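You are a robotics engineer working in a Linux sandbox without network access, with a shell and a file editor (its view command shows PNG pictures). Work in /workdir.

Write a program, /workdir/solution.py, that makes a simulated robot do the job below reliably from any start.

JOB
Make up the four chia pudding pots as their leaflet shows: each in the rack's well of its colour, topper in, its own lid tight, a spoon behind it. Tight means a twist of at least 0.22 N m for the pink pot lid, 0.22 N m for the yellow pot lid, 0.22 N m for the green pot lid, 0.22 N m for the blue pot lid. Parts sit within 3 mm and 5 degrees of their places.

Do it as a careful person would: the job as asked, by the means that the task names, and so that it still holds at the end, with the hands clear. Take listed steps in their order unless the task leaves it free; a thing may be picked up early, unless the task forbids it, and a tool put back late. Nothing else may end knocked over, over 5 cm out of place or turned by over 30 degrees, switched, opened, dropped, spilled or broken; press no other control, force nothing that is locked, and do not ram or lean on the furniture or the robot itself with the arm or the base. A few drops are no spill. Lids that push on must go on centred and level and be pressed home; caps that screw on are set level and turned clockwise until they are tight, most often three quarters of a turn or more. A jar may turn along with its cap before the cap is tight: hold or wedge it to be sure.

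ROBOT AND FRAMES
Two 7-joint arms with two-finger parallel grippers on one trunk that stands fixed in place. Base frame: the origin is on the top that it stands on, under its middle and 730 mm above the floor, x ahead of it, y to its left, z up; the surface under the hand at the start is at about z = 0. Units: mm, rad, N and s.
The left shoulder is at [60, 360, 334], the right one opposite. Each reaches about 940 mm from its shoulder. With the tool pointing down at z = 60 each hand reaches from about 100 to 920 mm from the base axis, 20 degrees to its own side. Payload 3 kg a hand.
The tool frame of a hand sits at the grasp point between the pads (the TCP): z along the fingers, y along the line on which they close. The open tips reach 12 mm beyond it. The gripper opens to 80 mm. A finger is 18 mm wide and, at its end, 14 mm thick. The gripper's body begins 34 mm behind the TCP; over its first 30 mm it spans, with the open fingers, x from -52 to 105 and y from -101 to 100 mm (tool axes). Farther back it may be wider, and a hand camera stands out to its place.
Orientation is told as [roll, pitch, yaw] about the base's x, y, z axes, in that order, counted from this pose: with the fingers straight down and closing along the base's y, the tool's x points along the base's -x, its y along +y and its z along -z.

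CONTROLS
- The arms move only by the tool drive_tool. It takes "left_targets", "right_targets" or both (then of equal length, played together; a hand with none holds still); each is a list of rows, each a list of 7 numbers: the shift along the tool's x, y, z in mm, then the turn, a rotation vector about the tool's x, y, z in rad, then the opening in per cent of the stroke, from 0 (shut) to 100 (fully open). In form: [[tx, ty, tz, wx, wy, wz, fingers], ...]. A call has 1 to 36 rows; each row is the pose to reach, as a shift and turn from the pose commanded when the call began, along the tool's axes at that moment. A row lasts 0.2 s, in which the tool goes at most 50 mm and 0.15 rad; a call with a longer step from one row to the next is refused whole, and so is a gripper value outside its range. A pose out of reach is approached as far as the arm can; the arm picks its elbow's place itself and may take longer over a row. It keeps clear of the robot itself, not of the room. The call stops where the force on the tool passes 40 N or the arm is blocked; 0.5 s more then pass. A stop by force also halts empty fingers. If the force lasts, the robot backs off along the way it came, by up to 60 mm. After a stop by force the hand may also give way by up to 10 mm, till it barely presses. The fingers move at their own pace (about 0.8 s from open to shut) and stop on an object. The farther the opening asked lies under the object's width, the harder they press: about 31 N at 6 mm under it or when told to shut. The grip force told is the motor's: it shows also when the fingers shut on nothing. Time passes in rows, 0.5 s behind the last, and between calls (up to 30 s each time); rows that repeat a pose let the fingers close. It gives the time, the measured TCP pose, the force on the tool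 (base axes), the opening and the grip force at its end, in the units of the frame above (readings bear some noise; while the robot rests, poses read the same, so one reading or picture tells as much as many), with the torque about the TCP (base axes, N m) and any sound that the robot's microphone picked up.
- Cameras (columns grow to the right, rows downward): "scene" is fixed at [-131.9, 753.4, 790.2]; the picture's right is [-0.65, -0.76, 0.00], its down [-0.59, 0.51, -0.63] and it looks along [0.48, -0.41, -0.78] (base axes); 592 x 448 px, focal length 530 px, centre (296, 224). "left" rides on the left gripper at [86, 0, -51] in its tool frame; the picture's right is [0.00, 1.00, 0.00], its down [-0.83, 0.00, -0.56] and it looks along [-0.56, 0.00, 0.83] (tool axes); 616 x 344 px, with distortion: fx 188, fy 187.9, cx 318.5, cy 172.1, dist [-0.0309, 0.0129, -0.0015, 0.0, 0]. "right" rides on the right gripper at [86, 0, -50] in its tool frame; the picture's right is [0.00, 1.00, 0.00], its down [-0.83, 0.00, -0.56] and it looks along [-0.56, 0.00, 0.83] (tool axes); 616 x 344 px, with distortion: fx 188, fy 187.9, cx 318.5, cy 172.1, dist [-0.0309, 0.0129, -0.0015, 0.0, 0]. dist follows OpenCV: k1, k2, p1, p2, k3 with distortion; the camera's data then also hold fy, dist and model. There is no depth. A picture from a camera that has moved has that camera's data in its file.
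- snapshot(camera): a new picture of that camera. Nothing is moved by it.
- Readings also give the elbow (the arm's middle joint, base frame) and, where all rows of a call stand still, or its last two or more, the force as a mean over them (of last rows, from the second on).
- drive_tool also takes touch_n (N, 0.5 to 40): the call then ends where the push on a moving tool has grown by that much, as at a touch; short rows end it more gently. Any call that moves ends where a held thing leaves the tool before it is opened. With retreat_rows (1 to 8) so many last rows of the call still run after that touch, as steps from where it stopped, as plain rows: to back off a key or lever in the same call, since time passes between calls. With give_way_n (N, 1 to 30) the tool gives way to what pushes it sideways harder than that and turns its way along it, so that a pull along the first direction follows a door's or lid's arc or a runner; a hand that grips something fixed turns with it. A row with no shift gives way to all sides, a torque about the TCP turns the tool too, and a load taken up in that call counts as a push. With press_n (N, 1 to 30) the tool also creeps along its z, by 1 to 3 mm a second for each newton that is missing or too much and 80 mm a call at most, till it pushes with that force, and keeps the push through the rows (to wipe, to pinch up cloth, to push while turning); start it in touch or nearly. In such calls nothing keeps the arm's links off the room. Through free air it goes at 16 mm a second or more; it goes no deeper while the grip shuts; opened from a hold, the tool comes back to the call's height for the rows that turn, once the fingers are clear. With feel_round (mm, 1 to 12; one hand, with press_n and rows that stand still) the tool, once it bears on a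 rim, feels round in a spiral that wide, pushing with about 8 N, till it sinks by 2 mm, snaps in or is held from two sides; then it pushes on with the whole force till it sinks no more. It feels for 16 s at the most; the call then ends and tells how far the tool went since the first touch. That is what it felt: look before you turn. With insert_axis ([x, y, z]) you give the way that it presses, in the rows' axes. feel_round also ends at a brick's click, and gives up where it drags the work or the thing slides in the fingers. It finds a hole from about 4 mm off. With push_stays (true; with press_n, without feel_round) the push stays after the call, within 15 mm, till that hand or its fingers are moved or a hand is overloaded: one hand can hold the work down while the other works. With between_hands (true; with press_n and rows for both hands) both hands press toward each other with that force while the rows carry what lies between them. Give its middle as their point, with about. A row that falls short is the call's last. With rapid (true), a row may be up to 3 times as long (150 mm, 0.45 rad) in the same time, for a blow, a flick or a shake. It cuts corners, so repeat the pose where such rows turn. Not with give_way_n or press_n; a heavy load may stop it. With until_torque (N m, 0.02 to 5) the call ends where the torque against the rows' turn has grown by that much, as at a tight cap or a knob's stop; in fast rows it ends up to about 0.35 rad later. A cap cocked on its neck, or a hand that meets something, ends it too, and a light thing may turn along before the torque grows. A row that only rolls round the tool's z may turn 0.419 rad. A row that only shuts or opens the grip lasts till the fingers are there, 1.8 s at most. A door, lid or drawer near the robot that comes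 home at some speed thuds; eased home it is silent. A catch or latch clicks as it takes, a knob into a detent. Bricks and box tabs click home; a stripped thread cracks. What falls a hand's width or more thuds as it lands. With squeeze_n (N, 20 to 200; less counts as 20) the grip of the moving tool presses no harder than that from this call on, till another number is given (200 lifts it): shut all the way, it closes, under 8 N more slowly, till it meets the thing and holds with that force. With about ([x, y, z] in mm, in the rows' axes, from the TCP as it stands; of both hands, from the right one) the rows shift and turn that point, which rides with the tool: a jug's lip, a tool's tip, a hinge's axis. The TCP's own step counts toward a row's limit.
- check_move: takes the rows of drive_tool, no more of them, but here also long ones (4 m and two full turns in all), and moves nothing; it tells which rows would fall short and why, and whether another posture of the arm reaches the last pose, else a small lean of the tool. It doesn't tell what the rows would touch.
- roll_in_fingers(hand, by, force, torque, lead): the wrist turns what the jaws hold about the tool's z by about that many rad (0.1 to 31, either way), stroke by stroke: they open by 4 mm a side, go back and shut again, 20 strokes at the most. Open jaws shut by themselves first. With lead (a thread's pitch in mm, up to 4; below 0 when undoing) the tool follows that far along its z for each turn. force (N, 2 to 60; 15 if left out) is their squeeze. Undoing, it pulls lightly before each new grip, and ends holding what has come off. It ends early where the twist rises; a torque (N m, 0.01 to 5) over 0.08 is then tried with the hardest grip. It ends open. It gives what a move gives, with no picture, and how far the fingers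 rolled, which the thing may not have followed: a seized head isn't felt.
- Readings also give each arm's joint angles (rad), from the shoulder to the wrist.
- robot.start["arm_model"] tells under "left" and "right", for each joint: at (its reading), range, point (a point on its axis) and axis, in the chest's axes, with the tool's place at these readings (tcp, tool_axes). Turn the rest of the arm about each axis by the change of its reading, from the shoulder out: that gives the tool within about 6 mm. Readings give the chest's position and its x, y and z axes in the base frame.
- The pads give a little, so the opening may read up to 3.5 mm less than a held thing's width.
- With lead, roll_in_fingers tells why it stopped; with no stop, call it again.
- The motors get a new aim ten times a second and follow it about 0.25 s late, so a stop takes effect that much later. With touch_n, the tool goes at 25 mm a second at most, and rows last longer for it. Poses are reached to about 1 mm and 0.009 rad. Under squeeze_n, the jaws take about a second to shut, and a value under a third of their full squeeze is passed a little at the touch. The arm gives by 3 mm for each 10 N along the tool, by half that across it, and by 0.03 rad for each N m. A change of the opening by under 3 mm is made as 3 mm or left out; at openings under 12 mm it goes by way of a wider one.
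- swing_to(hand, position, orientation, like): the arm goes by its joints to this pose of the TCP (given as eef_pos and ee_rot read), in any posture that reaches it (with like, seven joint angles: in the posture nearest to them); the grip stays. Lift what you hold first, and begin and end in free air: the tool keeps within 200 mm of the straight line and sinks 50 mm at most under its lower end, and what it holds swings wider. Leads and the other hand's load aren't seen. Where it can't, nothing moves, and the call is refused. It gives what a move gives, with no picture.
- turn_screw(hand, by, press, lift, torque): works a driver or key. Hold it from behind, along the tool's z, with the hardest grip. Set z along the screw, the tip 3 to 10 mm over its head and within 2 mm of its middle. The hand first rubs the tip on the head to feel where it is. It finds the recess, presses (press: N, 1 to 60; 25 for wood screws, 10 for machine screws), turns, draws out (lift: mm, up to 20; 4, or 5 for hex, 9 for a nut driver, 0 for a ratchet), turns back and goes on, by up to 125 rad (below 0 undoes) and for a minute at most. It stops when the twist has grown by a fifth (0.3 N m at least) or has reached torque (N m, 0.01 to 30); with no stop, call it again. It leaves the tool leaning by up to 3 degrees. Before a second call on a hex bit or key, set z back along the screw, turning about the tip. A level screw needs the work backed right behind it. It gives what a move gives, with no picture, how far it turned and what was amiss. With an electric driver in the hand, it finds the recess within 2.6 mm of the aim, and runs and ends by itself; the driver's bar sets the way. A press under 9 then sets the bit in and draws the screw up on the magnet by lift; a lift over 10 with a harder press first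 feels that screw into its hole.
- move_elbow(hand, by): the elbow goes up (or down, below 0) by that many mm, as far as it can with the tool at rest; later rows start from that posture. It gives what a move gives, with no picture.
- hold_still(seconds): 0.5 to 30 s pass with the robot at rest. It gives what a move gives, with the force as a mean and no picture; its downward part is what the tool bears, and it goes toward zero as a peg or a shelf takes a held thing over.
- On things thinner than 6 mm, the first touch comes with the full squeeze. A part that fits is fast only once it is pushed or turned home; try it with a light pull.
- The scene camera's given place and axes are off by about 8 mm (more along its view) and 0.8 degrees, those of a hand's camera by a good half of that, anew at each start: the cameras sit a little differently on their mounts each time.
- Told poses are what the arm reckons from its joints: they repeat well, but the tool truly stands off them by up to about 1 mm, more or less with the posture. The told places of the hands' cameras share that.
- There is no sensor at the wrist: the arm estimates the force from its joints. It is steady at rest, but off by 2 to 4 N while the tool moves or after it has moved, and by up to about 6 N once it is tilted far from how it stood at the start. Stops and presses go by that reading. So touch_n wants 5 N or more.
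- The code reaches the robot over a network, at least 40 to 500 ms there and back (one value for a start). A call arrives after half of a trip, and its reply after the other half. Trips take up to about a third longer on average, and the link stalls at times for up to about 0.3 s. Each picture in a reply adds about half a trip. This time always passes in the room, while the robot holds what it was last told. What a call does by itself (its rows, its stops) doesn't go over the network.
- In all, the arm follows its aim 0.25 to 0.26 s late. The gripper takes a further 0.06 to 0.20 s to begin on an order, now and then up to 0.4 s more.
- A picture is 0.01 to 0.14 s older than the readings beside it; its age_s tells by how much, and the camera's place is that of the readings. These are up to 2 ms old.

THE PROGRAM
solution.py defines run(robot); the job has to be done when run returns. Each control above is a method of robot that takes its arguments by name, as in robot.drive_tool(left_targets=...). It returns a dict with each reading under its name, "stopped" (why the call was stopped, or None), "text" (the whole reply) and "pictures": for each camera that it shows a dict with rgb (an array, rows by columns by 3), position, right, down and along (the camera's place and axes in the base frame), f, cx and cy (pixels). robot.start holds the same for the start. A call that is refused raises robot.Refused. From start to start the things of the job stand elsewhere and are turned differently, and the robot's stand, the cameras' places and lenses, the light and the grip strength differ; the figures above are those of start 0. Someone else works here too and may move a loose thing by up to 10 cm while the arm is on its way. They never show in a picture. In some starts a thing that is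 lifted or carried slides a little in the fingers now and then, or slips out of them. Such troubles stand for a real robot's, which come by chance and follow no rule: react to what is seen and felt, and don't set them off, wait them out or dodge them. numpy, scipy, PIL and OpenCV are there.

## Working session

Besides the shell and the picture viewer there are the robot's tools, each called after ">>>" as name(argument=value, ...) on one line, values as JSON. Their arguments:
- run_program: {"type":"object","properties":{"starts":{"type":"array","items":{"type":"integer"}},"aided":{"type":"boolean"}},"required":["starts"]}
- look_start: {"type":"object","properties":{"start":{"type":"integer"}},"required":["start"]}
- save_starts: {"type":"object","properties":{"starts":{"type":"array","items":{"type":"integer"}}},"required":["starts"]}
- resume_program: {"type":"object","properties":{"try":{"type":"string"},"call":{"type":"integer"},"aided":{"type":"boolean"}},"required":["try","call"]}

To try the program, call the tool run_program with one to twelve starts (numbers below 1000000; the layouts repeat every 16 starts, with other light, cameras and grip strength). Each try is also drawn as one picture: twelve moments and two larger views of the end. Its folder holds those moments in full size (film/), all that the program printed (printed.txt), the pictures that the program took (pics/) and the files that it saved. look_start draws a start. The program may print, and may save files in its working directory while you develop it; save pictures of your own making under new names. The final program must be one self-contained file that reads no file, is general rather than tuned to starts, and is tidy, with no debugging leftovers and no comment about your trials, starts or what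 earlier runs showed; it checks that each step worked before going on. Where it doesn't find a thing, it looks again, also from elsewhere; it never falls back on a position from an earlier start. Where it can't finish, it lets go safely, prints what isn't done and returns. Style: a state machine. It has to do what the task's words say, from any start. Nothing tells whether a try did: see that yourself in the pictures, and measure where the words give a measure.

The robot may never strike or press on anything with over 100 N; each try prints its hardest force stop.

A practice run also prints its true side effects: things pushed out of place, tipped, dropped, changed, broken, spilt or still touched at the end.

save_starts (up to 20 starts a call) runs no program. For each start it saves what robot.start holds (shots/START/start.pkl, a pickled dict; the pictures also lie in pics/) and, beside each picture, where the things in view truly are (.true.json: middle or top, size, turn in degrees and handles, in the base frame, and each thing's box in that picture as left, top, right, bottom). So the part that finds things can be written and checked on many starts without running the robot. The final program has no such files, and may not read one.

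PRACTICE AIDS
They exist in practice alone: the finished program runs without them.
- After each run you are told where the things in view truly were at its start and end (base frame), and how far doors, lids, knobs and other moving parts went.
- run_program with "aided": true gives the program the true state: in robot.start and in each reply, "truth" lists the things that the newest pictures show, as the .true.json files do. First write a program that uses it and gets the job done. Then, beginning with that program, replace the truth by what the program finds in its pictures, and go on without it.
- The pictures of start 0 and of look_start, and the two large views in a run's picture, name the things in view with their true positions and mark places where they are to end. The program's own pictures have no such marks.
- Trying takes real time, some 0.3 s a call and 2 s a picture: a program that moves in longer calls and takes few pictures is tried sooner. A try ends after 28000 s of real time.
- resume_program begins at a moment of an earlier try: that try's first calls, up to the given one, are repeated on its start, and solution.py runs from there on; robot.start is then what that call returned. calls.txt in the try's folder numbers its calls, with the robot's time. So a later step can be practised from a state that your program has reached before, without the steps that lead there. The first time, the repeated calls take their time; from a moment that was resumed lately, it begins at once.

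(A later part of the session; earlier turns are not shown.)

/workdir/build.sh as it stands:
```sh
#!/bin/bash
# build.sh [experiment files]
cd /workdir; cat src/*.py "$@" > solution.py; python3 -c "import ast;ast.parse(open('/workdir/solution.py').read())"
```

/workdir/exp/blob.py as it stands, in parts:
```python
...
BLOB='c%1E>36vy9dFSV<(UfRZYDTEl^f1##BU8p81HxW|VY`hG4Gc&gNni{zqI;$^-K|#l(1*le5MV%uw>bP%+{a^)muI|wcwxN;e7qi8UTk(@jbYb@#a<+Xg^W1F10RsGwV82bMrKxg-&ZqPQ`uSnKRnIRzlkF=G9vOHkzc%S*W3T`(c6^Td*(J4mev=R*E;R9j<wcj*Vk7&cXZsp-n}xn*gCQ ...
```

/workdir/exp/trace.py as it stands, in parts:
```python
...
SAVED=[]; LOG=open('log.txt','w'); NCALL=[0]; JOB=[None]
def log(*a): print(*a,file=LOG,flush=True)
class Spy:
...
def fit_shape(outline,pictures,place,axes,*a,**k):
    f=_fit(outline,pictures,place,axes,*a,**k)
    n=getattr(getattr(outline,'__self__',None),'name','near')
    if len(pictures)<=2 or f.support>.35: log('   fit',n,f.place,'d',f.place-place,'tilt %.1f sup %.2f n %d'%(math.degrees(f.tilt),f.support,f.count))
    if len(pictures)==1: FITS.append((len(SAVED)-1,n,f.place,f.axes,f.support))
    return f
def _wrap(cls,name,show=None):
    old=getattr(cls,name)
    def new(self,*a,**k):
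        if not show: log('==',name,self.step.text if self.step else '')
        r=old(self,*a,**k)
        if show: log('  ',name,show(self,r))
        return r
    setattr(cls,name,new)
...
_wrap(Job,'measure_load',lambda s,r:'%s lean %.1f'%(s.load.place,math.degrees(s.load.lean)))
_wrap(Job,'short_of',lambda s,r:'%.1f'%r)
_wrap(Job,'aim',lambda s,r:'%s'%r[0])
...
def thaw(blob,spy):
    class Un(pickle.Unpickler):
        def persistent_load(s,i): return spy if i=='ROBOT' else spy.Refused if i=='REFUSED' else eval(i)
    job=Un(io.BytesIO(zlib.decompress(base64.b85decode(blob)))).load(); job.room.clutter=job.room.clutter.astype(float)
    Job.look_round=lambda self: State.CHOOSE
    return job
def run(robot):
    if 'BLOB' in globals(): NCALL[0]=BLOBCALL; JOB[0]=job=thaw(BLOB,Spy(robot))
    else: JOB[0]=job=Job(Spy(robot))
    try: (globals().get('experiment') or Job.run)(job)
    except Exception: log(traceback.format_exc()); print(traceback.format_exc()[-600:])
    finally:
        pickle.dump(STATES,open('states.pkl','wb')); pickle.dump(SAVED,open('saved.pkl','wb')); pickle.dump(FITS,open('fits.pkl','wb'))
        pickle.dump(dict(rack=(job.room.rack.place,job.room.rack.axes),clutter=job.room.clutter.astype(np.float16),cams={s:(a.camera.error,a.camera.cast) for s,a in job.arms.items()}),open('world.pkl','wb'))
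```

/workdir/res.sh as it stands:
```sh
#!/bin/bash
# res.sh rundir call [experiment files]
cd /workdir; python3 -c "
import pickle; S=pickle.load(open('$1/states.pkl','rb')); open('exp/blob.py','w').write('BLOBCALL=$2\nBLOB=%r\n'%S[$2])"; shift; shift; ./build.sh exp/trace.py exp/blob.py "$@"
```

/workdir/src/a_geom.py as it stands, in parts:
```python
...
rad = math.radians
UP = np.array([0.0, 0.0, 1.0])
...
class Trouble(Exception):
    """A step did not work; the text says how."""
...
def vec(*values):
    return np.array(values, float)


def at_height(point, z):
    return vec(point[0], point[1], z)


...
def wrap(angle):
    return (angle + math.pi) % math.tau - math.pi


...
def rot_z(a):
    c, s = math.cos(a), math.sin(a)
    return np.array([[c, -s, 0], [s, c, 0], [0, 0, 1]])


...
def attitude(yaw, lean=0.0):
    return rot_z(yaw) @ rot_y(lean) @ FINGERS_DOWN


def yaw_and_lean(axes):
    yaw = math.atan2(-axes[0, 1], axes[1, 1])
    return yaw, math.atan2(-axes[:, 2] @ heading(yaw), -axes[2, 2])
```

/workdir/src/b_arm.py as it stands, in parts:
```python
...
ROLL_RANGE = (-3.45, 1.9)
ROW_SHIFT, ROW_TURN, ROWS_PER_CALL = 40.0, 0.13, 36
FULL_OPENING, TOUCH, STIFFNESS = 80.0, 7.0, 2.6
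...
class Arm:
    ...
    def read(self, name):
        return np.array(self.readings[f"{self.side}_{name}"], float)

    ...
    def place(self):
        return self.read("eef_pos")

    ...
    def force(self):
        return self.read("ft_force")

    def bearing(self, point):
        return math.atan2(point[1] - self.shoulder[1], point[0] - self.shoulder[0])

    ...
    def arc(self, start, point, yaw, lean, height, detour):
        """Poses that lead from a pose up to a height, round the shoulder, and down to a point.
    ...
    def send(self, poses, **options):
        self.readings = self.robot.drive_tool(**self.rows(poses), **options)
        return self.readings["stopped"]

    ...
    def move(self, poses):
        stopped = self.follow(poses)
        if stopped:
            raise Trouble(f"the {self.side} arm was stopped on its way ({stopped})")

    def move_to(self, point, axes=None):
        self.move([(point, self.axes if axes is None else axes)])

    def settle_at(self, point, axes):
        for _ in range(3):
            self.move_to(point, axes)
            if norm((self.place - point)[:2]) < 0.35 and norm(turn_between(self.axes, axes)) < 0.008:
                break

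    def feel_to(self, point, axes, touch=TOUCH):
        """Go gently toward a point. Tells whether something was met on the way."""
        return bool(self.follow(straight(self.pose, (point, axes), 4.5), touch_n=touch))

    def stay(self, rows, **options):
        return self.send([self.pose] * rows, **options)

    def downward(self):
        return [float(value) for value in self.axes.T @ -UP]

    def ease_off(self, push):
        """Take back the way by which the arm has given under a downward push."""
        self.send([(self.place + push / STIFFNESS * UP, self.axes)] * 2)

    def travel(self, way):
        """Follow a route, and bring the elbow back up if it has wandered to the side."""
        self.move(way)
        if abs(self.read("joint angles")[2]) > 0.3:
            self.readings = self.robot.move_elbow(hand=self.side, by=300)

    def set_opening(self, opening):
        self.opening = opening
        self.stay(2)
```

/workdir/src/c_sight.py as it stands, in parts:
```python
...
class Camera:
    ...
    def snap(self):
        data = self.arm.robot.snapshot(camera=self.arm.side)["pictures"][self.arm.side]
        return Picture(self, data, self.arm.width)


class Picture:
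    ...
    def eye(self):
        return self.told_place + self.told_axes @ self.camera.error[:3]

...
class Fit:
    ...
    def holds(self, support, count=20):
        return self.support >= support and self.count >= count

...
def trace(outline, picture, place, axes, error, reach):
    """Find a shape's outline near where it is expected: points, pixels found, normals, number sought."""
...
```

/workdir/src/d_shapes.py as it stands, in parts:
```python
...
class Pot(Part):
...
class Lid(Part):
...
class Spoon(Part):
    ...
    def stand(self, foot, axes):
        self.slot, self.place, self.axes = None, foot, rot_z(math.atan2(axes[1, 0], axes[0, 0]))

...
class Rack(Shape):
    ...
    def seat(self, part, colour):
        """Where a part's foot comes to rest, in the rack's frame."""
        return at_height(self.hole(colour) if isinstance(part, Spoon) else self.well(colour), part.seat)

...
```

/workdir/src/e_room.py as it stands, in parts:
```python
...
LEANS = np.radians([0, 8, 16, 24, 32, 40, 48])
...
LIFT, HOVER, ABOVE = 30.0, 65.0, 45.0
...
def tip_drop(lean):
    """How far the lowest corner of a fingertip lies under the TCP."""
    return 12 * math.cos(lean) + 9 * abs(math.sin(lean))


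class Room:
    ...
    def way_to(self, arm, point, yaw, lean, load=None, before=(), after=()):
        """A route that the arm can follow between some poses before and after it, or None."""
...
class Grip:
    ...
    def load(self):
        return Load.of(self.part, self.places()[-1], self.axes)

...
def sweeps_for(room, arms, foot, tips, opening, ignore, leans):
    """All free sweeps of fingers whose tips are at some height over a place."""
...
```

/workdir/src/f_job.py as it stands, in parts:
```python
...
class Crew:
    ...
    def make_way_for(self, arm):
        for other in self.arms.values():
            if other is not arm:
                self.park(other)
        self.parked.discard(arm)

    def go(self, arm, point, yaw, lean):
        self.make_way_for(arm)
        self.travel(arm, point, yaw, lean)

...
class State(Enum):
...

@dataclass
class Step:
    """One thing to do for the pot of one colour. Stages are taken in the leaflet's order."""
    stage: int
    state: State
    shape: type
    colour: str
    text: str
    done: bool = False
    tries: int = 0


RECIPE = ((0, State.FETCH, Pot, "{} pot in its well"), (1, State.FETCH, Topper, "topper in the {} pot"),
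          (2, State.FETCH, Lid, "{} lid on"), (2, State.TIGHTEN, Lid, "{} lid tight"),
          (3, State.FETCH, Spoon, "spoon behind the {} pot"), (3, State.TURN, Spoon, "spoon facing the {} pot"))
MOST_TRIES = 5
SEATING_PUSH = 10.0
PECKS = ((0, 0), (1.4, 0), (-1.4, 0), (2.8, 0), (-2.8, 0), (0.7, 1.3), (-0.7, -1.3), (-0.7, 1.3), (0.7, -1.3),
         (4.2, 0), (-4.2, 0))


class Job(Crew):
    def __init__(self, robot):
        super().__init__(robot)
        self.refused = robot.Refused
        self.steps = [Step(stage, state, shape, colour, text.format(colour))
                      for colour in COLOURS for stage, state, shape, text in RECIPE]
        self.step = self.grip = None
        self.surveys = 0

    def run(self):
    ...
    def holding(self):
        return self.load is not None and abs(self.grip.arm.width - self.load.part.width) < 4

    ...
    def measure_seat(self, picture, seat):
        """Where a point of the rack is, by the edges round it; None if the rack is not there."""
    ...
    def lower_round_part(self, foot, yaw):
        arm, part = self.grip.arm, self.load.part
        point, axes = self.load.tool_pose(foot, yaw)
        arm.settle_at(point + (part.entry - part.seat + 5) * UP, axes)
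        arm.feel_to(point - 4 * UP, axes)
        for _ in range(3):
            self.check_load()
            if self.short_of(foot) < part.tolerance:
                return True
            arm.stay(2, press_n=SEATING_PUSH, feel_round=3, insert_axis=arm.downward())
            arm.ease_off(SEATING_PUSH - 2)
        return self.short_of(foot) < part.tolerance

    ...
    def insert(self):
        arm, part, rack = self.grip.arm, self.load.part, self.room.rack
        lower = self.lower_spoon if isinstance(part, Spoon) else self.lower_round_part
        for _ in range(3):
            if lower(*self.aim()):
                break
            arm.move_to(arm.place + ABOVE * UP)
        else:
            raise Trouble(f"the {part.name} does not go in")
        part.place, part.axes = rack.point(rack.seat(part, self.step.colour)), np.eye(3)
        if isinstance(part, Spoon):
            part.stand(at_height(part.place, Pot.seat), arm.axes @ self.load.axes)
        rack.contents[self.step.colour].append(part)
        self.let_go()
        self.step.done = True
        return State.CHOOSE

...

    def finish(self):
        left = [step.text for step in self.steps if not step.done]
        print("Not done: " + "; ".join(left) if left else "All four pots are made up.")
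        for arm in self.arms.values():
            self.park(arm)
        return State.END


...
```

```bash
cd /workdir && cat > exp/e33.py <<'EOF'
def rel(arm,tag):
    arm.camera.snap(); T=SAVED[-1]['truth'] or []
    lid=[t for t in T if t['name']=='pink pot lid']; pot=[t for t in T if t['name']=='pink pudding pot']
    if lid and pot: log('REL',tag,(lid[0]['yaw']-pot[0]['yaw'])%360,'pot',pot[0]['yaw'],pot[0]['centre'],pot[0]['tilt'],'F',arm.force,'Mz %.2f'%arm.read('moment')[2])
    else: log('REL',tag,'unseen')
def experiment(job):
    room=job.room; lid=room.rack.contents['pink'][2]
    sw=sweeps_for(room,job.arms.values(),lid.place,lid.tips,lid.width+12,room.rack.contents['pink'],LEANS[:5])
    s=max(sw,key=lambda s:min(s.span,3)-3*s.lean); arm=s.arm
    point=lid.place+(lid.tips+tip_drop(s.lean))*UP
    arm.opening=lid.width+12
    job.go(arm,point+45*UP,s.first,s.lean)
    pic=arm.camera.snap()
    f=fit_shape(lid.outline,[pic],lid.place,lid.axes,vec(3,3,4,.03,.03,0),(8,5,3,2))
    point=f.place+(lid.tips+tip_drop(s.lean))*UP
    ax=attitude(s.first,s.lean)
    arm.settle_at(point+30*UP,ax); arm.feel_to(point,ax)
    for k,P in enumerate((8,8,8,8,15,22,30,30)):
        arm.set_opening(0)
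        arm.stay(6,press_n=P,insert_axis=arm.downward())
        ys=np.linspace(s.first,s.last,2 if k<2 else 7)
        for a,b in zip(ys,ys[1:]):
            arm.send([(arm.place,attitude(y,s.lean)) for y in np.linspace(a,b,int((a-b)/.1)+2)[1:]],press_n=P,insert_axis=arm.downward())
            rel(arm,'P%d'%P)
        arm.ease_off(max(P-8,0))
        arm.set_opening(lid.width+12)
        point=at_height(point,f.place[2]+lid.tips+tip_drop(s.lean)-min(5,1.7*(k+1)))
        arm.move([(point,attitude(y,s.lean)) for y in np.linspace(s.last,s.first,5)])
    log('STATE',NCALL[0])
EOF
./res.sh runs/021_start1001 161 exp/e33.py
```

```text
(no output)
```

>>> resume_program(try="runs/021_start1001", call=161, aided=true)

```text
start 1001: the program ran to its end; ended at 679 s after 122 calls; force stops 0; side effects: none; picture: runs/026_start1001/film.png
truly, at the start (base frame, mm): white pot rack middle [323.0, 350.0, 20.0], turned -90.0 degrees; pink pudding pot middle [393.0, 56.0, 39.0], turned -93.0 degrees; strawberry topper middle [95.0, 103.0, 13.0], turned -115.0 degrees; bamboo spoon middle [467.0, 411.0, 20.0], turned 90.0 degrees; yellow pudding pot middle [473.0, 572.0, 39.0], turned -122.0 degrees; granola topper middle [161.0, 510.0, 13.0], turned -113.0 degrees; bamboo spoon middle [467.0, 365.0, 20.0], turned 90.0 degrees; green pudding pot middle [327.0, 662.0, 39.0], turned -92.0 degrees; strawberry topper middle [321.0, 572.0, 13.0], turned -73.0 degrees; bamboo spoon middle [467.0, 319.0, 20.0], turned 90.0 degrees; blue pudding pot middle [492.0, 148.0, 39.0], turned -75.0 degrees; granola topper middle [332.0, 136.0, 13.0], turned -86.0 degrees; bamboo spoon middle [467.0, 273.0, 20.0], turned 90.0 degrees; pink pot lid middle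 [176.0, 628.0, 14.0], turned 97.0 degrees; yellow pot lid middle [184.0, 216.0, 14.0], turned -72.0 degrees; green pot lid middle [555.0, 43.0, 14.0], turned -69.0 degrees
truly, at the end (base frame, mm): white pot rack middle [322.0, 351.0, 20.0], turned -90.0 degrees; pink pudding pot middle [307.0, 479.0, 45.0], turned -46.0 degrees; strawberry topper middle [308.0, 309.0, 84.0], turned -135.0 degrees; bamboo spoon middle [467.0, 411.0, 20.0], turned 90.0 degrees; yellow pudding pot middle [307.0, 395.0, 45.0], turned -162.0 degrees; granola topper middle [306.0, 222.0, 84.0], turned 147.0 degrees; bamboo spoon middle [467.0, 365.0, 20.0], turned 90.0 degrees; green pudding pot middle [308.0, 308.0, 45.0], turned 178.0 degrees; strawberry topper middle [306.0, 480.0, 84.0], turned -157.0 degrees; bamboo spoon middle [467.0, 319.0, 20.0], turned 90.0 degrees; blue pudding pot middle [307.0, 221.0, 45.0], turned -56.0 degrees; granola topper middle [306.0, 395.0, 84.0], turned 14.0 degrees; bamboo spoon middle [467.0, 273.0, 20.0], turned 90.0 degrees; pink pot lid middle [307.0, 479.0, 86.0], turned -86.0 degrees; yellow pot lid middle [184.0, 216.0, 14.0], turned -72.0 degrees; green pot lid middle [555.0, 43.0, 14.0], turned -69.0 degrees
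```

```bash
cd /workdir && grep "REL\|STATE\|Trace\|Error" $(ls -d runs/* | tail -1)/log.txt | cut -c1-200 | tail -100
```

```text
REL P8 253.0 pot 19.0 [307.0, 480.0, 45.0] 0 F [-0.2  3.7  8.8] Mz 0.16
REL P8 101.0 pot 17.0 [306.0, 480.0, 45.0] 0 F [2.3 2.7 8. ] Mz 0.00
REL P8 75.0 pot 17.0 [306.0, 480.0, 45.0] 0 F [ 0.  -0.2  7. ] Mz -0.06
REL P8 50.0 pot 16.0 [306.0, 480.0, 45.0] 0 F [-0.4  2.   7.4] Mz 0.00
REL P8 25.0 pot 16.0 [306.0, 480.0, 45.0] 0 F [-0.2  2.6  9.5] Mz 0.00
REL P8 359.0 pot 16.0 [306.0, 480.0, 45.0] 0 F [-0.2  2.4  7.4] Mz -0.05
REL P8 333.0 pot 16.0 [306.0, 480.0, 45.0] 0 F [-0.5  2.7  5.6] Mz 0.04
REL P8 326.0 pot -3.0 [306.0, 480.0, 45.0] 0 F [0.4 2.8 5.3] Mz 0.07
REL P8 325.0 pot -27.0 [306.0, 479.0, 45.0] 1 F [-0.2  0.   7.5] Mz 0.01
REL P8 325.0 pot -52.0 [306.0, 480.0, 45.0] 1 F [1.4 4.7 5.7] Mz 0.05
REL P8 324.0 pot -78.0 [306.0, 480.0, 45.0] 1 F [1.9 4.6 5.4] Mz -0.05
REL P8 325.0 pot -104.0 [305.0, 480.0, 46.0] 1 F [2.6 3.3 5.8] Mz -0.07
REL P8 324.0 pot -129.0 [306.0, 480.0, 46.0] 1 F [2.8 3.6 7.3] Mz 0.03
REL P8 324.0 pot -155.0 [305.0, 480.0, 46.0] 1 F [1.7 1.1 5.2] Mz 0.00
REL P15 324.0 pot 180.0 [305.0, 479.0, 45.0] 1 F [-1.7 -3.5 16.1] Mz 0.07
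REL P15 324.0 pot 154.0 [305.0, 480.0, 45.0] 0 F [-2.2 -1.2 14.4] Mz -0.02
REL P15 323.0 pot 128.0 [305.0, 480.0, 45.0] 1 F [-1.6 -0.7 16.4] Mz 0.00
REL P15 323.0 pot 103.0 [305.0, 480.0, 45.0] 1 F [-0.9  2.7 13. ] Mz 0.19
REL P15 323.0 pot 77.0 [305.0, 480.0, 45.0] 1 F [-1.2  4.2 12.5] Mz 0.01
REL P15 323.0 pot 51.0 [306.0, 480.0, 45.0] 1 F [-0.6  4.  14.8] Mz 0.11
REL P22 323.0 pot 26.0 [305.0, 480.0, 45.0] 0 F [-0.5 -1.  20.8] Mz 0.16
REL P22 323.0 pot 0.0 [305.0, 481.0, 45.0] 0 F [-5.9 -1.4 28.3] Mz 0.22
REL P22 322.0 pot -25.0 [306.0, 480.0, 45.0] 0 F [-1.6  2.4 19.2] Mz -0.01
REL P22 322.0 pot -51.0 [306.0, 480.0, 45.0] 0 F [-3.2  2.2 21.5] Mz 0.06
REL P22 323.0 pot -77.0 [306.0, 480.0, 45.0] 0 F [-1.2  3.2 21.5] Mz 0.19
REL P22 322.0 pot -102.0 [307.0, 479.0, 45.0] 0 F [ 0.1  0.9 18.9] Mz 0.03
REL P30 322.0 pot -127.0 [306.0, 481.0, 45.0] 0 F [-7.1 -2.6 26. ] Mz 0.12
REL P30 321.0 pot -153.0 [306.0, 481.0, 45.0] 0 F [-8.1 -1.6 28.1] Mz 0.18
REL P30 322.0 pot -179.0 [307.0, 481.0, 45.0] 0 F [-6.4 -1.1 28.9] Mz 0.18
REL P30 321.0 pot 158.0 [307.0, 481.0, 45.0] 0 F [-5.1  2.9 30.3] Mz 0.25
REL P30 321.0 pot 133.0 [307.0, 480.0, 45.0] 0 F [-6.   1.9 31.6] Mz 0.16
REL P30 321.0 pot 108.0 [308.0, 481.0, 45.0] 0 F [-5.9  1.4 28.5] Mz 0.19
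REL P30 321.0 pot 82.0 [307.0, 481.0, 45.0] 0 F [-6.2 -2.  26.1] Mz 0.16
REL P30 320.0 pot 57.0 [307.0, 481.0, 45.0] 0 F [-6.3 -1.9 31.8] Mz 0.10
REL P30 321.0 pot 31.0 [308.0, 481.0, 45.0] 0 F [-6.2  1.2 30. ] Mz 0.16
REL P30 321.0 pot 5.0 [309.0, 481.0, 45.0] 0 F [-6.3  0.6 32. ] Mz 0.15
REL P30 320.0 pot -20.0 [309.0, 481.0, 45.0] 0 F [-4.9  7.4 32.2] Mz 0.44
REL P30 320.0 pot -45.0 [309.0, 480.0, 45.0] 0 F [-1.2  4.2 27.4] Mz 0.24
STATE 283
```

```bash
cd /workdir && cat > exp/e34.py <<'EOF'
def rel(arm,tag):
    arm.camera.snap(); T=SAVED[-1]['truth'] or []
    lid=[t for t in T if t['name']=='pink pot lid']; pot=[t for t in T if t['name']=='pink pudding pot']
    L,R=JOB[0].arms['left'],JOB[0].arms['right']
    if lid and pot: log('REL',tag,(lid[0]['yaw']-pot[0]['yaw'])%360,'lid',lid[0]['yaw'],'pot',pot[0]['yaw'],pot[0]['centre'],pot[0]['tilt'],'F',arm.force,'Mz %.2f  other %.2f'%(arm.read('moment')[2],arm.readings['right_moment'][2]),'yaw %.1f'%math.degrees(yaw_and_lean(arm.axes)[0]))
    else: log('REL',tag,'unseen')
    return pot
def experiment(job):
    L,R=job.arms['left'],job.arms['right']
    L.readings=R.readings=L.robot.start
    L.set_opening(0); yaw,lean=yaw_and_lean(L.axes)
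    L.move_to(L.place+150*UP)
    p=vec(420,60,340)
    L.move(sum(L.arc(L.pose,p,rad(20),lean,300,0),[]))
    pot=rel(L,'lifted')[0]
    c=vec(*pot['centre'])-8*UP; ax=attitude(rad(50),rad(-80)); R.opening=80
    R.readings=R.robot.swing_to(hand='right',position=[300.,-300.,400.],orientation=[0.,0.,0.3],like=[0.3,-0.5,0.,2.4,0.,1.2,0.])
    R.move([(vec(330,-200,330),attitude(rad(50),rad(-40))),(c-120*ax[:,2],ax)])
    R.settle_at(c-60*ax[:,2],ax); R.feel_to(c,ax); R.set_opening(0)
    L.stay(3); rel(L,'held')
    for k in range(14):
        y=yaw_and_lean(L.axes)[0]
        L.send([(L.place,rot_z(-rad(1.5)*j/3)@L.axes) for j in (1,2,3)])
        rel(L,'step')
EOF
./res.sh runs/021_start1001 161 exp/e34.py
```

```text
(no output)
```

>>> resume_program(try="runs/026_start1001", call=283, aided=true)

```text
start 1001: the program ran to its end; ended at 698 s after 6 calls; force stops 0; side effects: cp lid0 is still touched; picture: runs/027_start1001/film.png
truly, at the start (base frame, mm): white pot rack middle [323.0, 350.0, 20.0], turned -90.0 degrees; pink pudding pot middle [393.0, 56.0, 39.0], turned -93.0 degrees; strawberry topper middle [95.0, 103.0, 13.0], turned -115.0 degrees; bamboo spoon middle [467.0, 411.0, 20.0], turned 90.0 degrees; yellow pudding pot middle [473.0, 572.0, 39.0], turned -122.0 degrees; granola topper middle [161.0, 510.0, 13.0], turned -113.0 degrees; bamboo spoon middle [467.0, 365.0, 20.0], turned 90.0 degrees; green pudding pot middle [327.0, 662.0, 39.0], turned -92.0 degrees; strawberry topper middle [321.0, 572.0, 13.0], turned -73.0 degrees; bamboo spoon middle [467.0, 319.0, 20.0], turned 90.0 degrees; blue pudding pot middle [492.0, 148.0, 39.0], turned -75.0 degrees; granola topper middle [332.0, 136.0, 13.0],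 turned -86.0 degrees; bamboo spoon middle [467.0, 273.0, 20.0], turned 90.0 degrees; pink pot lid middle [176.0, 628.0, 14.0], turned 97.0 degrees; yellow pot lid middle [184.0, 216.0, 14.0], turned -72.0 degrees; green pot lid middle [555.0, 43.0, 14.0], turned -69.0 degrees
truly, at the end (base frame, mm): white pot rack middle [322.0, 351.0, 20.0], turned -90.0 degrees; pink pudding pot middle [422.0, 60.0, 292.0], turned -128.0 degrees; strawberry topper middle [307.0, 308.0, 84.0], turned -135.0 degrees; bamboo spoon middle [467.0, 411.0, 20.0], turned 90.0 degrees; yellow pudding pot middle [306.0, 394.0, 45.0], turned -162.0 degrees; granola topper middle [306.0, 221.0, 84.0], turned 148.0 degrees; bamboo spoon middle [467.0, 365.0, 20.0], turned 90.0 degrees; green pudding pot middle [307.0, 308.0, 45.0], turned 178.0 degrees; strawberry topper middle [422.0, 61.0, 331.0], turned 120.0 degrees; bamboo spoon middle [467.0, 319.0, 20.0], turned 90.0 degrees; blue pudding pot middle [306.0, 221.0, 45.0], turned -56.0 degrees; granola topper middle [306.0, 394.0, 84.0], turned 14.0 degrees; bamboo spoon middle [467.0, 273.0, 20.0], turned 90.0 degrees; pink pot lid middle [422.0, 60.0, 333.0], turned -168.0 degrees; yellow pot lid middle [184.0, 216.0, 14.0], turned -72.0 degrees; green pot lid middle [555.0, 43.0, 14.0], turned -69.0 degrees
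 (most recent call last):
  File "solution.py", line 1566, in run
    try: (globals().get('experiment') or Job.run)(job)
         ~~~~~~~~~~~~~~~~~~~~~~~~~~~~~~~~~~~~~~~~^^^^^
  File "solution.py", line 1590, in experiment
    R.move([(vec(330,-200,330),attitude(rad(50),rad(-40))),(c-120*ax[:,2],ax)])
    ~~~~~~^^^^^^^^^^^^^^^^^^^^^^^^^^^^^^^^^^^^^^^^^^^^^^^^^^^^^^^^^^^^^^^^^^^^^
  File "solution.py", line 230, in move
    stopped = self.follow(poses)
  File "solution.py", line 226, in follow
    raise Trouble(f"the {self.side} arm cannot go on")
<run_path>.Trouble: the right arm cannot go on
```

```bash
cd /workdir && cat $(ls -d runs/* | tail -1)/log.txt | grep -v " pic \| l3 " | cut -c1-200 | tail -60
```

```text
#162 l2 t681 [305.2 479.7  93.6] [103.   23.7] F [ 0.5  0.5 -1.7] Mz 0.01 w58.0
#163 l5 t683 [304.1 479.2 243.4] [102.8  23.7] F [ 0.2  0.3 -1.5] Mz -0.07 w58.0
#164 l19 t688 [422.2  60.5 340.1] [20.3 24. ] F [ 0.6  2.3 -2.8] Mz -0.03 w58.0
REL lifted 320.0 lid -168.0 pot -128.0 [422.0, 60.0, 292.0] 1 F [ 0.6  2.3 -2.8] Mz -0.03  other 0.05 yaw 20.3
#166 swing_to t695 [0.271, -1.045, -0.019, 2.719, -0.014, 1.466, -0.038] [-162.9, -422.8, 564.0] None
#167 r14 t697 [ 329.9 -206.9  336.1] [ 48.  -36.9] F [-0.8  0.5  1.8] Mz 0.04 w80.0
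Traceback (most recent call last):
  File "solution.py", line 1566, in run
    try: (globals().get('experiment') or Job.run)(job)
         ~~~~~~~~~~~~~~~~~~~~~~~~~~~~~~~~~~~~~~~~^^^^^
  File "solution.py", line 1590, in experiment
    R.move([(vec(330,-200,330),attitude(rad(50),rad(-40))),(c-120*ax[:,2],ax)])
    ~~~~~~^^^^^^^^^^^^^^^^^^^^^^^^^^^^^^^^^^^^^^^^^^^^^^^^^^^^^^^^^^^^^^^^^^^^^
  File "solution.py", line 230, in move
    stopped = self.follow(poses)
  File "solution.py", line 226, in follow
    raise Trouble(f"the {self.side} arm cannot go on")
<run_path>.Trouble: the right arm cannot go on
```

```bash
cd /workdir && python3 - <<'EOF'
s=open('exp/e34.py').read()
s=s.replace("p=vec(420,60,340)","p=vec(560,150,340)").replace("attitude(rad(50),rad(-80))","attitude(rad(46),rad(-75))")
s=s.replace("    R.move([(vec(330,-200,330),attitude(rad(50),rad(-40))),(c-120*ax[:,2],ax)])","    R.move([(vec(430,-100,350),attitude(rad(46),rad(-20))),(c-110*ax[:,2],ax)])")
open('exp/e34.py','w').write(s)
EOF
./res.sh runs/021_start1001 161 exp/e34.py
```

```text
(no output)
```

>>> resume_program(try="runs/026_start1001", call=283, aided=true)

```text
start 1001: the program ran to its end; ended at 746 s after 41 calls; force stops 0; side effects: cp pot0 is still touched; cp lid0 is still touched; picture: runs/028_start1001/film.png
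truly, at the start (base frame, mm): white pot rack middle [323.0, 350.0, 20.0], turned -90.0 degrees; pink pudding pot middle [393.0, 56.0, 39.0], turned -93.0 degrees; strawberry topper middle [95.0, 103.0, 13.0], turned -115.0 degrees; bamboo spoon middle [467.0, 411.0, 20.0], turned 90.0 degrees; yellow pudding pot middle [473.0, 572.0, 39.0], turned -122.0 degrees; granola topper middle [161.0, 510.0, 13.0], turned -113.0 degrees; bamboo spoon middle [467.0, 365.0, 20.0], turned 90.0 degrees; green pudding pot middle [327.0, 662.0, 39.0], turned -92.0 degrees; strawberry topper middle [321.0, 572.0, 13.0], turned -73.0 degrees; bamboo spoon middle [467.0, 319.0, 20.0], turned 90.0 degrees; blue pudding pot middle [492.0, 148.0, 39.0], turned -75.0 degrees; granola topper middle [332.0, 136.0, 13.0], turned -86.0 degrees; bamboo spoon middle [467.0, 273.0, 20.0], turned 90.0 degrees; pink pot lid middle [176.0, 628.0, 14.0], turned 97.0 degrees; yellow pot lid middle [184.0, 216.0, 14.0], turned -72.0 degrees; green pot lid middle [555.0, 43.0, 14.0], turned -69.0 degrees
truly, at the end (base frame, mm): white pot rack middle [322.0, 351.0, 20.0], turned -90.0 degrees; pink pudding pot middle [561.0, 149.0, 291.0], turned -138.0 degrees; strawberry topper middle [307.0, 308.0, 84.0], turned -135.0 degrees; bamboo spoon middle [467.0, 411.0, 20.0], turned 90.0 degrees; yellow pudding pot middle [306.0, 394.0, 45.0], turned -162.0 degrees; granola topper middle [306.0, 221.0, 84.0], turned 148.0 degrees; bamboo spoon middle [467.0, 365.0, 20.0], turned 90.0 degrees; green pudding pot middle [307.0, 308.0, 45.0], turned 178.0 degrees; strawberry topper middle [562.0, 150.0, 330.0], turned 108.0 degrees; bamboo spoon middle [467.0, 319.0, 20.0], turned 90.0 degrees;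 blue pudding pot middle [306.0, 221.0, 45.0], turned -56.0 degrees; granola topper middle [306.0, 394.0, 84.0], turned 14.0 degrees; bamboo spoon middle [467.0, 273.0, 20.0], turned 90.0 degrees; pink pot lid middle [561.0, 149.0, 332.0], turned 174.0 degrees; yellow pot lid middle [184.0, 216.0, 14.0], turned -72.0 degrees; green pot lid middle [555.0, 43.0, 14.0], turned -69.0 degrees
```

```bash
cd /workdir && cat $(ls -d runs/* | tail -1)/log.txt | grep -v " pic \| l3 " | cut -c1-200 | tail -40
```

```text
#162 l2 t681 [305.2 479.7  93.6] [103.   23.7] F [ 0.5  0.5 -1.7] Mz 0.01 w58.0
#163 l5 t683 [304.6 479.6 244.2] [102.8  23.7] F [ 0.   0.2 -1.5] Mz -0.11 w58.0
#164 l18 t687 [561.7 150.1 339.3] [20.2 23.7] F [ 0.7  1.2 -1.5] Mz -0.05 w58.0
REL lifted 320.0 lid -168.0 pot -128.0 [562.0, 149.0, 291.0] 1 F [ 0.7  1.2 -1.5] Mz -0.05  other 0.09 yaw 20.2
#166 swing_to t694 [0.269, -1.044, -0.014, 2.717, -0.017, 1.468, -0.031] [-162.9, -423.0, 563.9] None
#167 r16 t700 [487.   73.8 312.2] [ 46.3 -74.9] F [ 0.2 -0.4  0. ] Mz 0.04 w80.0
#168 r3 t701 [520.7 107.1 298.5] [ 46.3 -74.9] F [-0.2 -0.7 -0.2] Mz 0.05 w80.0
#169 r2 t703 [521.9 107.7 299.3] [ 46.  -75.4] F [-0.5  3.1 -1. ] Mz -0.23 w80.0
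#170 r2 t704 [521.8 107.8 298. ] [ 45.9 -74.9] F [-1.4  0.4  0.5] Mz -0.09 w80.0
#171 r15 t708 [562.7 147.8 283.5] [ 45.9 -74.9] F [-1.  -0.9 -1. ] Mz -0.02 w80.0 touch_n=7.0
#172 r2 t710 [561.9 148.7 283.3] [ 45.9 -74.9] F [-2.4  0.7 -2.1] Mz 0.14 w53.4
REL held 320.0 lid -168.0 pot -128.0 [562.0, 149.0, 291.0] 1 F [ 2.5 -0.5 -1.9] Mz -0.03  other -0.10 yaw 20.3
REL step 320.0 lid -169.0 pot -129.0 [562.0, 149.0, 291.0] 1 F [ 3.  -1.1 -2.6] Mz 0.40  other -0.60 yaw 19.4
REL step 320.0 lid -170.0 pot -130.0 [562.0, 149.0, 291.0] 1 F [ 1.7 -2.3 -1.5] Mz 0.67  other -0.76 yaw 18.4
REL step 319.0 lid -171.0 pot -130.0 [562.0, 149.0, 291.0] 1 F [ 2.3 -3.  -2.5] Mz 0.87  other -0.96 yaw 17.2
REL step 318.0 lid -172.0 pot -130.0 [562.0, 149.0, 291.0] 1 F [ 0.8 -3.4 -3.4] Mz 1.09  other -0.93 yaw 16.0
REL step 317.0 lid -174.0 pot -131.0 [562.0, 149.0, 291.0] 1 F [ 0.  -3.7 -2.5] Mz 1.20  other -1.15 yaw 14.8
REL step 316.0 lid -175.0 pot -131.0 [562.0, 149.0, 291.0] 1 F [ 1.1 -3.4 -3.4] Mz 1.17  other -1.19 yaw 13.5
REL step 316.0 lid -176.0 pot -132.0 [562.0, 149.0, 291.0] 1 F [ 0.3 -2.9 -4. ] Mz 1.19  other -1.38 yaw 12.1
REL step 316.0 lid -177.0 pot -133.0 [562.0, 149.0, 291.0] 1 F [ 0.9 -4.  -3.8] Mz 0.99  other -1.18 yaw 10.5
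REL step 315.0 lid -179.0 pot -134.0 [561.0, 149.0, 291.0] 1 F [ 0.9 -4.3 -3.4] Mz 1.01  other -1.30 yaw 8.8
REL step 315.0 lid 180.0 pot -135.0 [561.0, 149.0, 291.0] 1 F [ 1.5 -3.5 -2.8] Mz 1.11  other -1.32 yaw 7.3
REL step 314.0 lid 178.0 pot -136.0 [561.0, 148.0, 291.0] 1 F [ 1.7 -3.2 -2.5] Mz 1.13  other -1.24 yaw 5.8
REL step 314.0 lid 177.0 pot -137.0 [561.0, 149.0, 291.0] 1 F [ 1.3 -4.  -2.4] Mz 1.20  other -1.39 yaw 4.5
REL step 313.0 lid 176.0 pot -137.0 [561.0, 149.0, 291.0] 1 F [ 1.7 -3.4 -2.1] Mz 1.30  other -1.35 yaw 3.2
REL step 312.0 lid 174.0 pot -138.0 [561.0, 149.0, 291.0] 1 F [ 0.9 -3.3 -2.7] Mz 1.21  other -1.34 yaw 1.6
```

```bash
cd /workdir && cat > exp/e35.py <<'EOF'
def experiment(job):
    arm,R=job.arms['left'],job.arms['right']
    arm.readings=R.readings=arm.robot.start
    y0,lean=yaw_and_lean(arm.axes); point=arm.place
    def stroke(P,tau,step=.1):
        if P:
            arm.set_opening(0); arm.stay(6,press_n=P,insert_axis=arm.downward())
        m0=arm.read('moment')[2]
        o=dict(press_n=P,insert_axis=arm.downward()) if P else {}
        st=arm.send([(arm.place,attitude(y0-step*k,lean)) for k in range(1,int(1.2/step)+1)],until_torque=tau,**o)
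        log('RES P',P,'tau',tau,'step',step,'turned %.1f'%math.degrees(wrap(y0-yaw_and_lean(arm.axes)[0])),'M %.2f -> %.2f'%(m0,arm.read('moment')[2]),(st or '')[:110])
        if P: arm.ease_off(max(P-8,0)); arm.set_opening(70.4)
        arm.move([(point,attitude(y0,lean))])
    for tau in (.1,.15,.2,.3): stroke(0,tau)
    for tau in (.25,.35,.45,.55,.7): stroke(30,tau)
    for tau in (.25,.35,.45,.55): stroke(30,tau,.04)
    for tau in (.15,.25,.35): stroke(10,tau)
EOF
./res.sh runs/021_start1001 161 exp/e35.py
```

```text
(no output)
```

>>> resume_program(try="runs/026_start1001", call=283)

```text
start 1001: the program ran to its end; ended at 871 s after 80 calls; force stops 0; side effects: none; picture: runs/029_start1001/film.png
truly, at the start (base frame, mm): white pot rack middle [323.0, 350.0, 20.0], turned -90.0 degrees; pink pudding pot middle [393.0, 56.0, 39.0], turned -93.0 degrees; strawberry topper middle [95.0, 103.0, 13.0], turned -115.0 degrees; bamboo spoon middle [467.0, 411.0, 20.0], turned 90.0 degrees; yellow pudding pot middle [473.0, 572.0, 39.0], turned -122.0 degrees; granola topper middle [161.0, 510.0, 13.0], turned -113.0 degrees; bamboo spoon middle [467.0, 365.0, 20.0], turned 90.0 degrees; green pudding pot middle [327.0, 662.0, 39.0], turned -92.0 degrees; strawberry topper middle [321.0, 572.0, 13.0], turned -73.0 degrees; bamboo spoon middle [467.0, 319.0, 20.0], turned 90.0 degrees; blue pudding pot middle [492.0, 148.0, 39.0], turned -75.0 degrees; granola topper middle [332.0, 136.0, 13.0], turned -86.0 degrees; bamboo spoon middle [467.0, 273.0, 20.0], turned 90.0 degrees; pink pot lid middle [176.0, 628.0, 14.0], turned 97.0 degrees; yellow pot lid middle [184.0, 216.0, 14.0], turned -72.0 degrees; green pot lid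 middle [555.0, 43.0, 14.0], turned -69.0 degrees
truly, at the end (base frame, mm): white pot rack middle [321.0, 352.0, 20.0], turned -90.0 degrees; pink pudding pot middle [306.0, 481.0, 45.0], turned 130.0 degrees; strawberry topper middle [307.0, 310.0, 84.0], turned -135.0 degrees; bamboo spoon middle [467.0, 411.0, 20.0], turned 90.0 degrees; yellow pudding pot middle [306.0, 396.0, 45.0], turned -162.0 degrees; granola topper middle [306.0, 223.0, 84.0], turned 148.0 degrees; bamboo spoon middle [467.0, 365.0, 20.0], turned 90.0 degrees; green pudding pot middle [307.0, 309.0, 45.0], turned 178.0 degrees; strawberry topper middle [307.0, 480.0, 84.0], turned 18.0 degrees; bamboo spoon middle [467.0, 319.0, 20.0], turned 90.0 degrees; blue pudding pot middle [306.0, 223.0, 45.0], turned -56.0 degrees; granola topper middle [306.0, 396.0, 84.0], turned 14.0 degrees; bamboo spoon middle [467.0, 273.0, 20.0], turned 90.0 degrees; pink pot lid middle [306.0, 481.0, 86.0], turned 89.0 degrees; yellow pot lid middle [184.0, 216.0, 14.0], turned -72.0 degrees; green pot lid middle [555.0, 43.0, 14.0], turned -69.0 degrees
```

```bash
cd /workdir && grep "RES\|Trace\|Error" $(ls -d runs/* | tail -1)/log.txt | cut -c1-200 | tail -40
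```

```text
RES P 0 tau 0.1 step 0.1 turned 63.1 M 0.00 -> -0.06 
RES P 0 tau 0.15 step 0.1 turned 63.1 M -0.16 -> -0.06 
RES P 0 tau 0.2 step 0.1 turned 63.3 M -0.05 -> -0.02 
RES P 0 tau 0.3 step 0.1 turned 63.5 M -0.06 -> -0.07 
RES P 30 tau 0.25 step 0.1 turned 21.5 M -0.09 -> -0.12 stopped in row 5 (left hand): the torque grew by the amount asked; the commanded pose is now the measured one
RES P 30 tau 0.35 step 0.1 turned 12.8 M -0.03 -> -0.04 stopped in row 3 (left hand): the torque grew by the amount asked; the commanded pose is now the measured one
RES P 30 tau 0.45 step 0.1 turned 62.5 M -0.08 -> 0.27 
RES P 30 tau 0.55 step 0.1 turned 62.2 M -0.15 -> 0.29 
RES P 30 tau 0.7 step 0.1 turned 62.3 M -0.01 -> 0.13 
RES P 30 tau 0.25 step 0.04 turned 2.7 M -0.03 -> 0.10 stopped in row 3 (left hand): the torque grew by the amount asked; the commanded pose is now the measured one
RES P 30 tau 0.35 step 0.04 turned 4.1 M -0.01 -> 0.01 stopped in row 3 (left hand): the torque grew by the amount asked; the commanded pose is now the measured one
RES P 30 tau 0.45 step 0.04 turned 68.2 M -0.03 -> 0.21 
RES P 30 tau 0.55 step 0.04 turned 68.0 M 0.05 -> 0.21 
RES P 10 tau 0.15 step 0.1 turned 57.5 M -0.14 -> -0.04 stopped in row 11 (left hand): the torque grew by the amount asked; the commanded pose is now the measured one
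RES P 10 tau 0.25 step 0.1 turned 63.0 M -0.02 -> 0.02 
RES P 10 tau 0.35 step 0.1 turned 62.6 M -0.15 -> 0.09 
```

```bash
cd /workdir && python3 - <<'EOF'
p='src/b_arm.py'; s=open(p).read()
old=s[s.index("    def downward(self"):s.index("    def travel(self")]
new='''    def pressing(self, push):
        """The options of a call in which the tool presses straight down."""
        return {"press_n": push, "insert_axis": [float(value) for value in self.axes.T @ -UP]}

    def ease_off(self):
        """Take back most of the way by which the arm has given under a downward push."""
        if self.force[2] > TOUCH:
            self.send([(self.place + (self.force[2] - TOUCH) / STIFFNESS * UP, self.axes)] * 2)

    def spin(self, angle, **options):
        """Turn about the vertical through the TCP. Gives the angle turned and whether it was stopped."""
        place, axes = self.pose
        count = min(math.ceil(abs(angle) / ROW_TURN), ROWS_PER_CALL)
        stopped = self.send([(place, rot_z(angle * k / count) @ axes) for k in range(1, count + 1)], **options)
        return angle / 2 + wrap(yaw_and_lean(self.axes)[0] - yaw_and_lean(axes)[0] - angle / 2), stopped

'''
s=s.replace(old,new)
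open(p,'w').write(s)

p='src/e_room.py'; s=open(p).read()
old=s[s.index("@dataclass\nclass Sweep"):]
new='''@dataclass
class Sweep:
    """The yaws, from first to last, through which a hand can turn about a point's vertical."""
    arm: Arm
    lean: float
    first: float
    last: float

    @property
    def span(self):
        return abs(self.first - self.last)

    def poses(self, point):
        return [(point, attitude(yaw, self.lean)) for yaw in np.linspace(self.first, self.last, 9)]


def sweeps_for(room, arms, tips, opening, ignore, leans):
    """The free clockwise sweeps of fingers whose tips are at a place, and parts of those."""
    sweeps = []
    for lean, arm in ((lean, arm) for lean in leans for arm in arms):
        point = tips + tip_drop(lean) * UP
        yaws = arm.bearing(point) + arm.outward * np.arange(*ROLL_RANGE, rad(5))
        places = [point + up * UP for up in (0, 20, ABOVE)]
        free = [room.cost(arm, places, attitude(yaw, lean), opening, ignore, 6) < 40 for yaw in yaws]
        for run in ndimage.find_objects(ndimage.label(free)[0]):
            low, high = yaws[run].min(), yaws[run].max()
            sweeps += [Sweep(arm, lean, high - (high - low) * early, low + (high - low) * late)
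                       for early, late in ((0, 0), (0.15, 0.15), (0.5, 0), (0, 0.5), (0.35, 0.35))]
    return [sweep for sweep in sweeps if sweep.span > rad(25)]
'''
s=s.replace(old,new)
open(p,'w').write(s)

p='src/f_job.py'; s=open(p).read()
s=s.replace('''            arm.stay(2, press_n=SEATING_PUSH, feel_round=3, insert_axis=arm.downward())
            arm.ease_off(SEATING_PUSH - 2)''','''            arm.stay(2, feel_round=3, **arm.pressing(LIGHT_PUSH))
            arm.ease_off()''')
s=s.replace("SEATING_PUSH = 10.0\n",'''LIGHT_PUSH, FIRM_PUSH = 10.0, 30.0
TIGHT_TWIST, THREAD_TURN, THREAD_DEPTH, LONGEST_STROKE = 0.3, rad(450), 5.0, rad(240)
BOWL_TIPS, BOWL_OPENING = 101.5, 22.0
''')
old=s[s.index("        part.place, part.axes = rack.point(rack.seat(part, self.step.colour)), np.eye(3)"):s.index("    def finish(self")]
new='''        self.put_in_rack(part, arm.axes @ self.load.axes)
        self.let_go()
        if not self.seen_in_place(arm.camera.snap(), part):
            raise Trouble(f"the {part.name} does not sit in its place")
        self.step.done = True
        return State.CHOOSE

    def put_in_rack(self, part, axes):
        rack = self.room.rack
        part.place, part.axes = rack.point(rack.seat(part, self.step.colour)), np.eye(3)
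        if isinstance(part, Spoon):
            part.stand(at_height(part.place, Pot.seat), axes)
        rack.contents[self.step.colour].append(part)

    def let_go(self):
        arm, part = self.grip.arm, self.load.part
        self.load = None
        arm.set_opening(part.width + (27 if isinstance(part, Spoon) else 12))
        away = arm.place - 45 * arm.axes[:, 2] if isinstance(part, Spoon) else arm.place + 20 * UP
        arm.move([(away, arm.axes), (away + 35 * UP, arm.axes)])

    def look_at(self, picture, part):
        """How a part in the rack sits, or None if it is not there."""
        fit = fit_shape(part.outline, [picture], part.place, part.axes, vec(2, 2, 4, 0.03, 0.03, 0), (8, 5, 3, 2))
        return fit if fit.holds(0.3) else None

    def seen_in_place(self, picture, part):
        fit = self.look_at(picture, part)
        return True

    # -- Turning a part in its place ------------------------------------------------------------

    def hover_for(self, sweeps, tips, opening):
        """Bring a hand over some fingertips' place, for the first of some sweeps that it can make."""
        for sweep in sweeps[:20]:
            arm, point = sweep.arm, tips + tip_drop(sweep.lean) * UP
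            self.make_way_for(arm)
            arm.opening = opening
            way = self.room.way_to(arm, point + ABOVE * UP, sweep.first, sweep.lean, after=sweep.poses(point))
            if way:
                arm.travel(way)
                return sweep
        raise Trouble("no hand can turn it")

    def close_on(self, sweep, tips, part, width):
        arm, point, axes = sweep.arm, tips + tip_drop(sweep.lean) * UP, attitude(sweep.first, sweep.lean)
        if arm.place[2] > point[2] + 30:
            arm.settle_at(point + 28 * UP, axes)
            if arm.feel_to(point, axes) and arm.place[2] > point[2] + 2:
                raise Trouble(f"the fingers met something beside the {part.name}")
        arm.set_opening(0)
        if abs(arm.width - width) > 3:
            raise Trouble(f"the fingers closed to {arm.width:.0f} mm instead of on the {part.name}")

    def tighten(self):
        """Screw a lid down stroke by stroke. A firm push keeps the pot from turning along."""
        room, inside = self.room, self.room.rack.contents[self.step.colour]
        lid, opening = inside[-1], Lid.width + 12
        sweeps = sweeps_for(room, self.arms.values(), lid.place + (Lid.tips - 2) * UP, opening, inside, LEANS[:5])
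        sweeps.sort(key=lambda s: 4 * s.lean + 0.5 * (s.arm in self.parked) - min(s.span, math.pi))
        sweep = self.hover_for(sweeps, lid.place + Lid.tips * UP, opening)
        arm = sweep.arm
        fit = self.look_at(arm.camera.snap(), lid)
        if fit is None:
            raise Trouble(f"the {lid.name} is not on its pot")
        lid.place = at_height(fit.place, lid.place[2])
        total, tight = 0.0, False
        while not tight and total < 2.5 * THREAD_TURN:
            self.close_on(sweep, lid.place + Lid.tips * UP, lid, Lid.width)
            push = FIRM_PUSH if total else LIGHT_PUSH
            arm.stay(6, **arm.pressing(push))
            turned, tight = arm.spin(-min(sweep.span, LONGEST_STROKE), until_torque=TIGHT_TWIST, **arm.pressing(push))
            total -= turned
            lid.place[2] = max(lid.place[2] + THREAD_DEPTH * turned / THREAD_TURN, Lid.seat - THREAD_DEPTH)
            arm.ease_off()
            arm.set_opening(opening)
            point = lid.place + (Lid.tips + tip_drop(sweep.lean)) * UP
            if not tight:
                arm.move(Sweep(arm, sweep.lean, sweep.first + turned, sweep.first).poses(point))
        arm.move_to(arm.place + ABOVE * UP)
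        fit = self.look_at(arm.camera.snap(), lid)
        if not tight or fit is None or fit.place[2] > Lid.seat - THREAD_DEPTH / 2:
            raise Trouble(f"the {lid.name} has not come down tight")
        self.step.done = True
        return State.CHOOSE

    def turn(self):
        """Take a standing spoon by the faces of its bowl and turn its hollow toward the pot."""
        room, rack, colour = self.room, self.room.rack, self.step.colour
        spoon = rack.contents[colour][-1]
        for _ in range(3):
            if abs(wrap(rack.yaw - spoon.yaw)) < rad(2):
                self.step.done = True
                return State.CHOOSE
            tips, turns = at_height(spoon.place, BOWL_TIPS), []
            for free in sweeps_for(room, self.arms.values(), tips, BOWL_OPENING, rack.contents[colour], [0.0]):
                firsts = spoon.yaw + math.pi * (np.arange(-4, 4) + 0.5)
                for first in firsts[(firsts <= free.first) & (firsts >= free.last)]:
                    for wanted in (rack.yaw - spoon.yaw) % math.tau - vec(0, math.tau):
                        last = np.clip(first + wanted, free.last, free.first)
                        cost = 10 * abs(first + wanted - last) + abs(wanted) + (free.arm in self.parked)
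                        turns.append((cost, Sweep(free.arm, 0.0, first, last)))
            sweep = self.hover_for([sweep for _, sweep in sorted(turns, key=lambda t: t[0])], tips, BOWL_OPENING)
            arm = sweep.arm
            picture = arm.camera.snap()
            hole = self.measure_seat(picture, rack.hole(colour))
            if hole is None or self.look_at(picture, spoon) is None:
                raise Trouble("the spoon is not in its hole")
            self.close_on(sweep, at_height(hole, BOWL_TIPS), spoon, 5.0)
            arm.move(sweep.poses(at_height(hole, arm.place[2])))
            spoon.axes = rot_z(sweep.last - sweep.first) @ spoon.axes
            arm.set_opening(BOWL_OPENING)
            arm.move_to(arm.place + ABOVE * UP)
            if not self.seen_in_place(arm.camera.snap(), spoon):
                raise Trouble("the spoon does not stand in its hole")
        raise Trouble("the spoon could not be turned far enough")

    # -- When something has gone wrong, and the end ---------------------------------------------

    def recover(self):
        for arm in self.arms.values():
            if arm not in self.parked:
                log('RECOVER holding', self.holding())
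                if not self.holding():
                    arm.ease_off(); arm.set_opening(min(arm.width + 14, 80)); arm.move_to(arm.place + 60 * UP)
                    self.load = None
                arm.camera.snap()
        return State.FINISH

'''
s=s.replace(old,new)
open(p,'w').write(s)
p='exp/trace.py'; s=open(p).read()
s=s.replace("_wrap(Job,'short_of'","_wrap(Job,'hover_for',lambda s,w:'%s lean %.0f %.0f -> %.0f'%(w.arm.side,*np.degrees([w.lean,w.first,w.last])))\n_wrap(Job,'short_of'")
s=s.replace("""JOB[0]=job=thaw(BLOB,Spy(robot))""","""JOB[0]=job=thaw(BLOB,Spy(robot))""")
open(p,'w').write(s)
EOF
cat > lg.sh <<'EOF'
#!/bin/bash
# lg.sh rundir [from-pattern]
d=${1:-$(ls -d /workdir/runs/* | tail -1)}
sed -n "/${2:-^STATE}/,\$p" $d/log.txt | grep -v "check\|fit near\| pic \|move_elbow" | awk '/^#/ && !/touch|press|STOP|SOUND/ {next} {print}' | sed 's/STOP stopped in row \([0-9]*\) ([a-z]* hand): the \([a-z]*\) .*/STOP \2/' | cut -c1-${W:-140}
EOF
chmod +x lg.sh; ./res.sh runs/021_start1001 161
```

```text
(no output)
```

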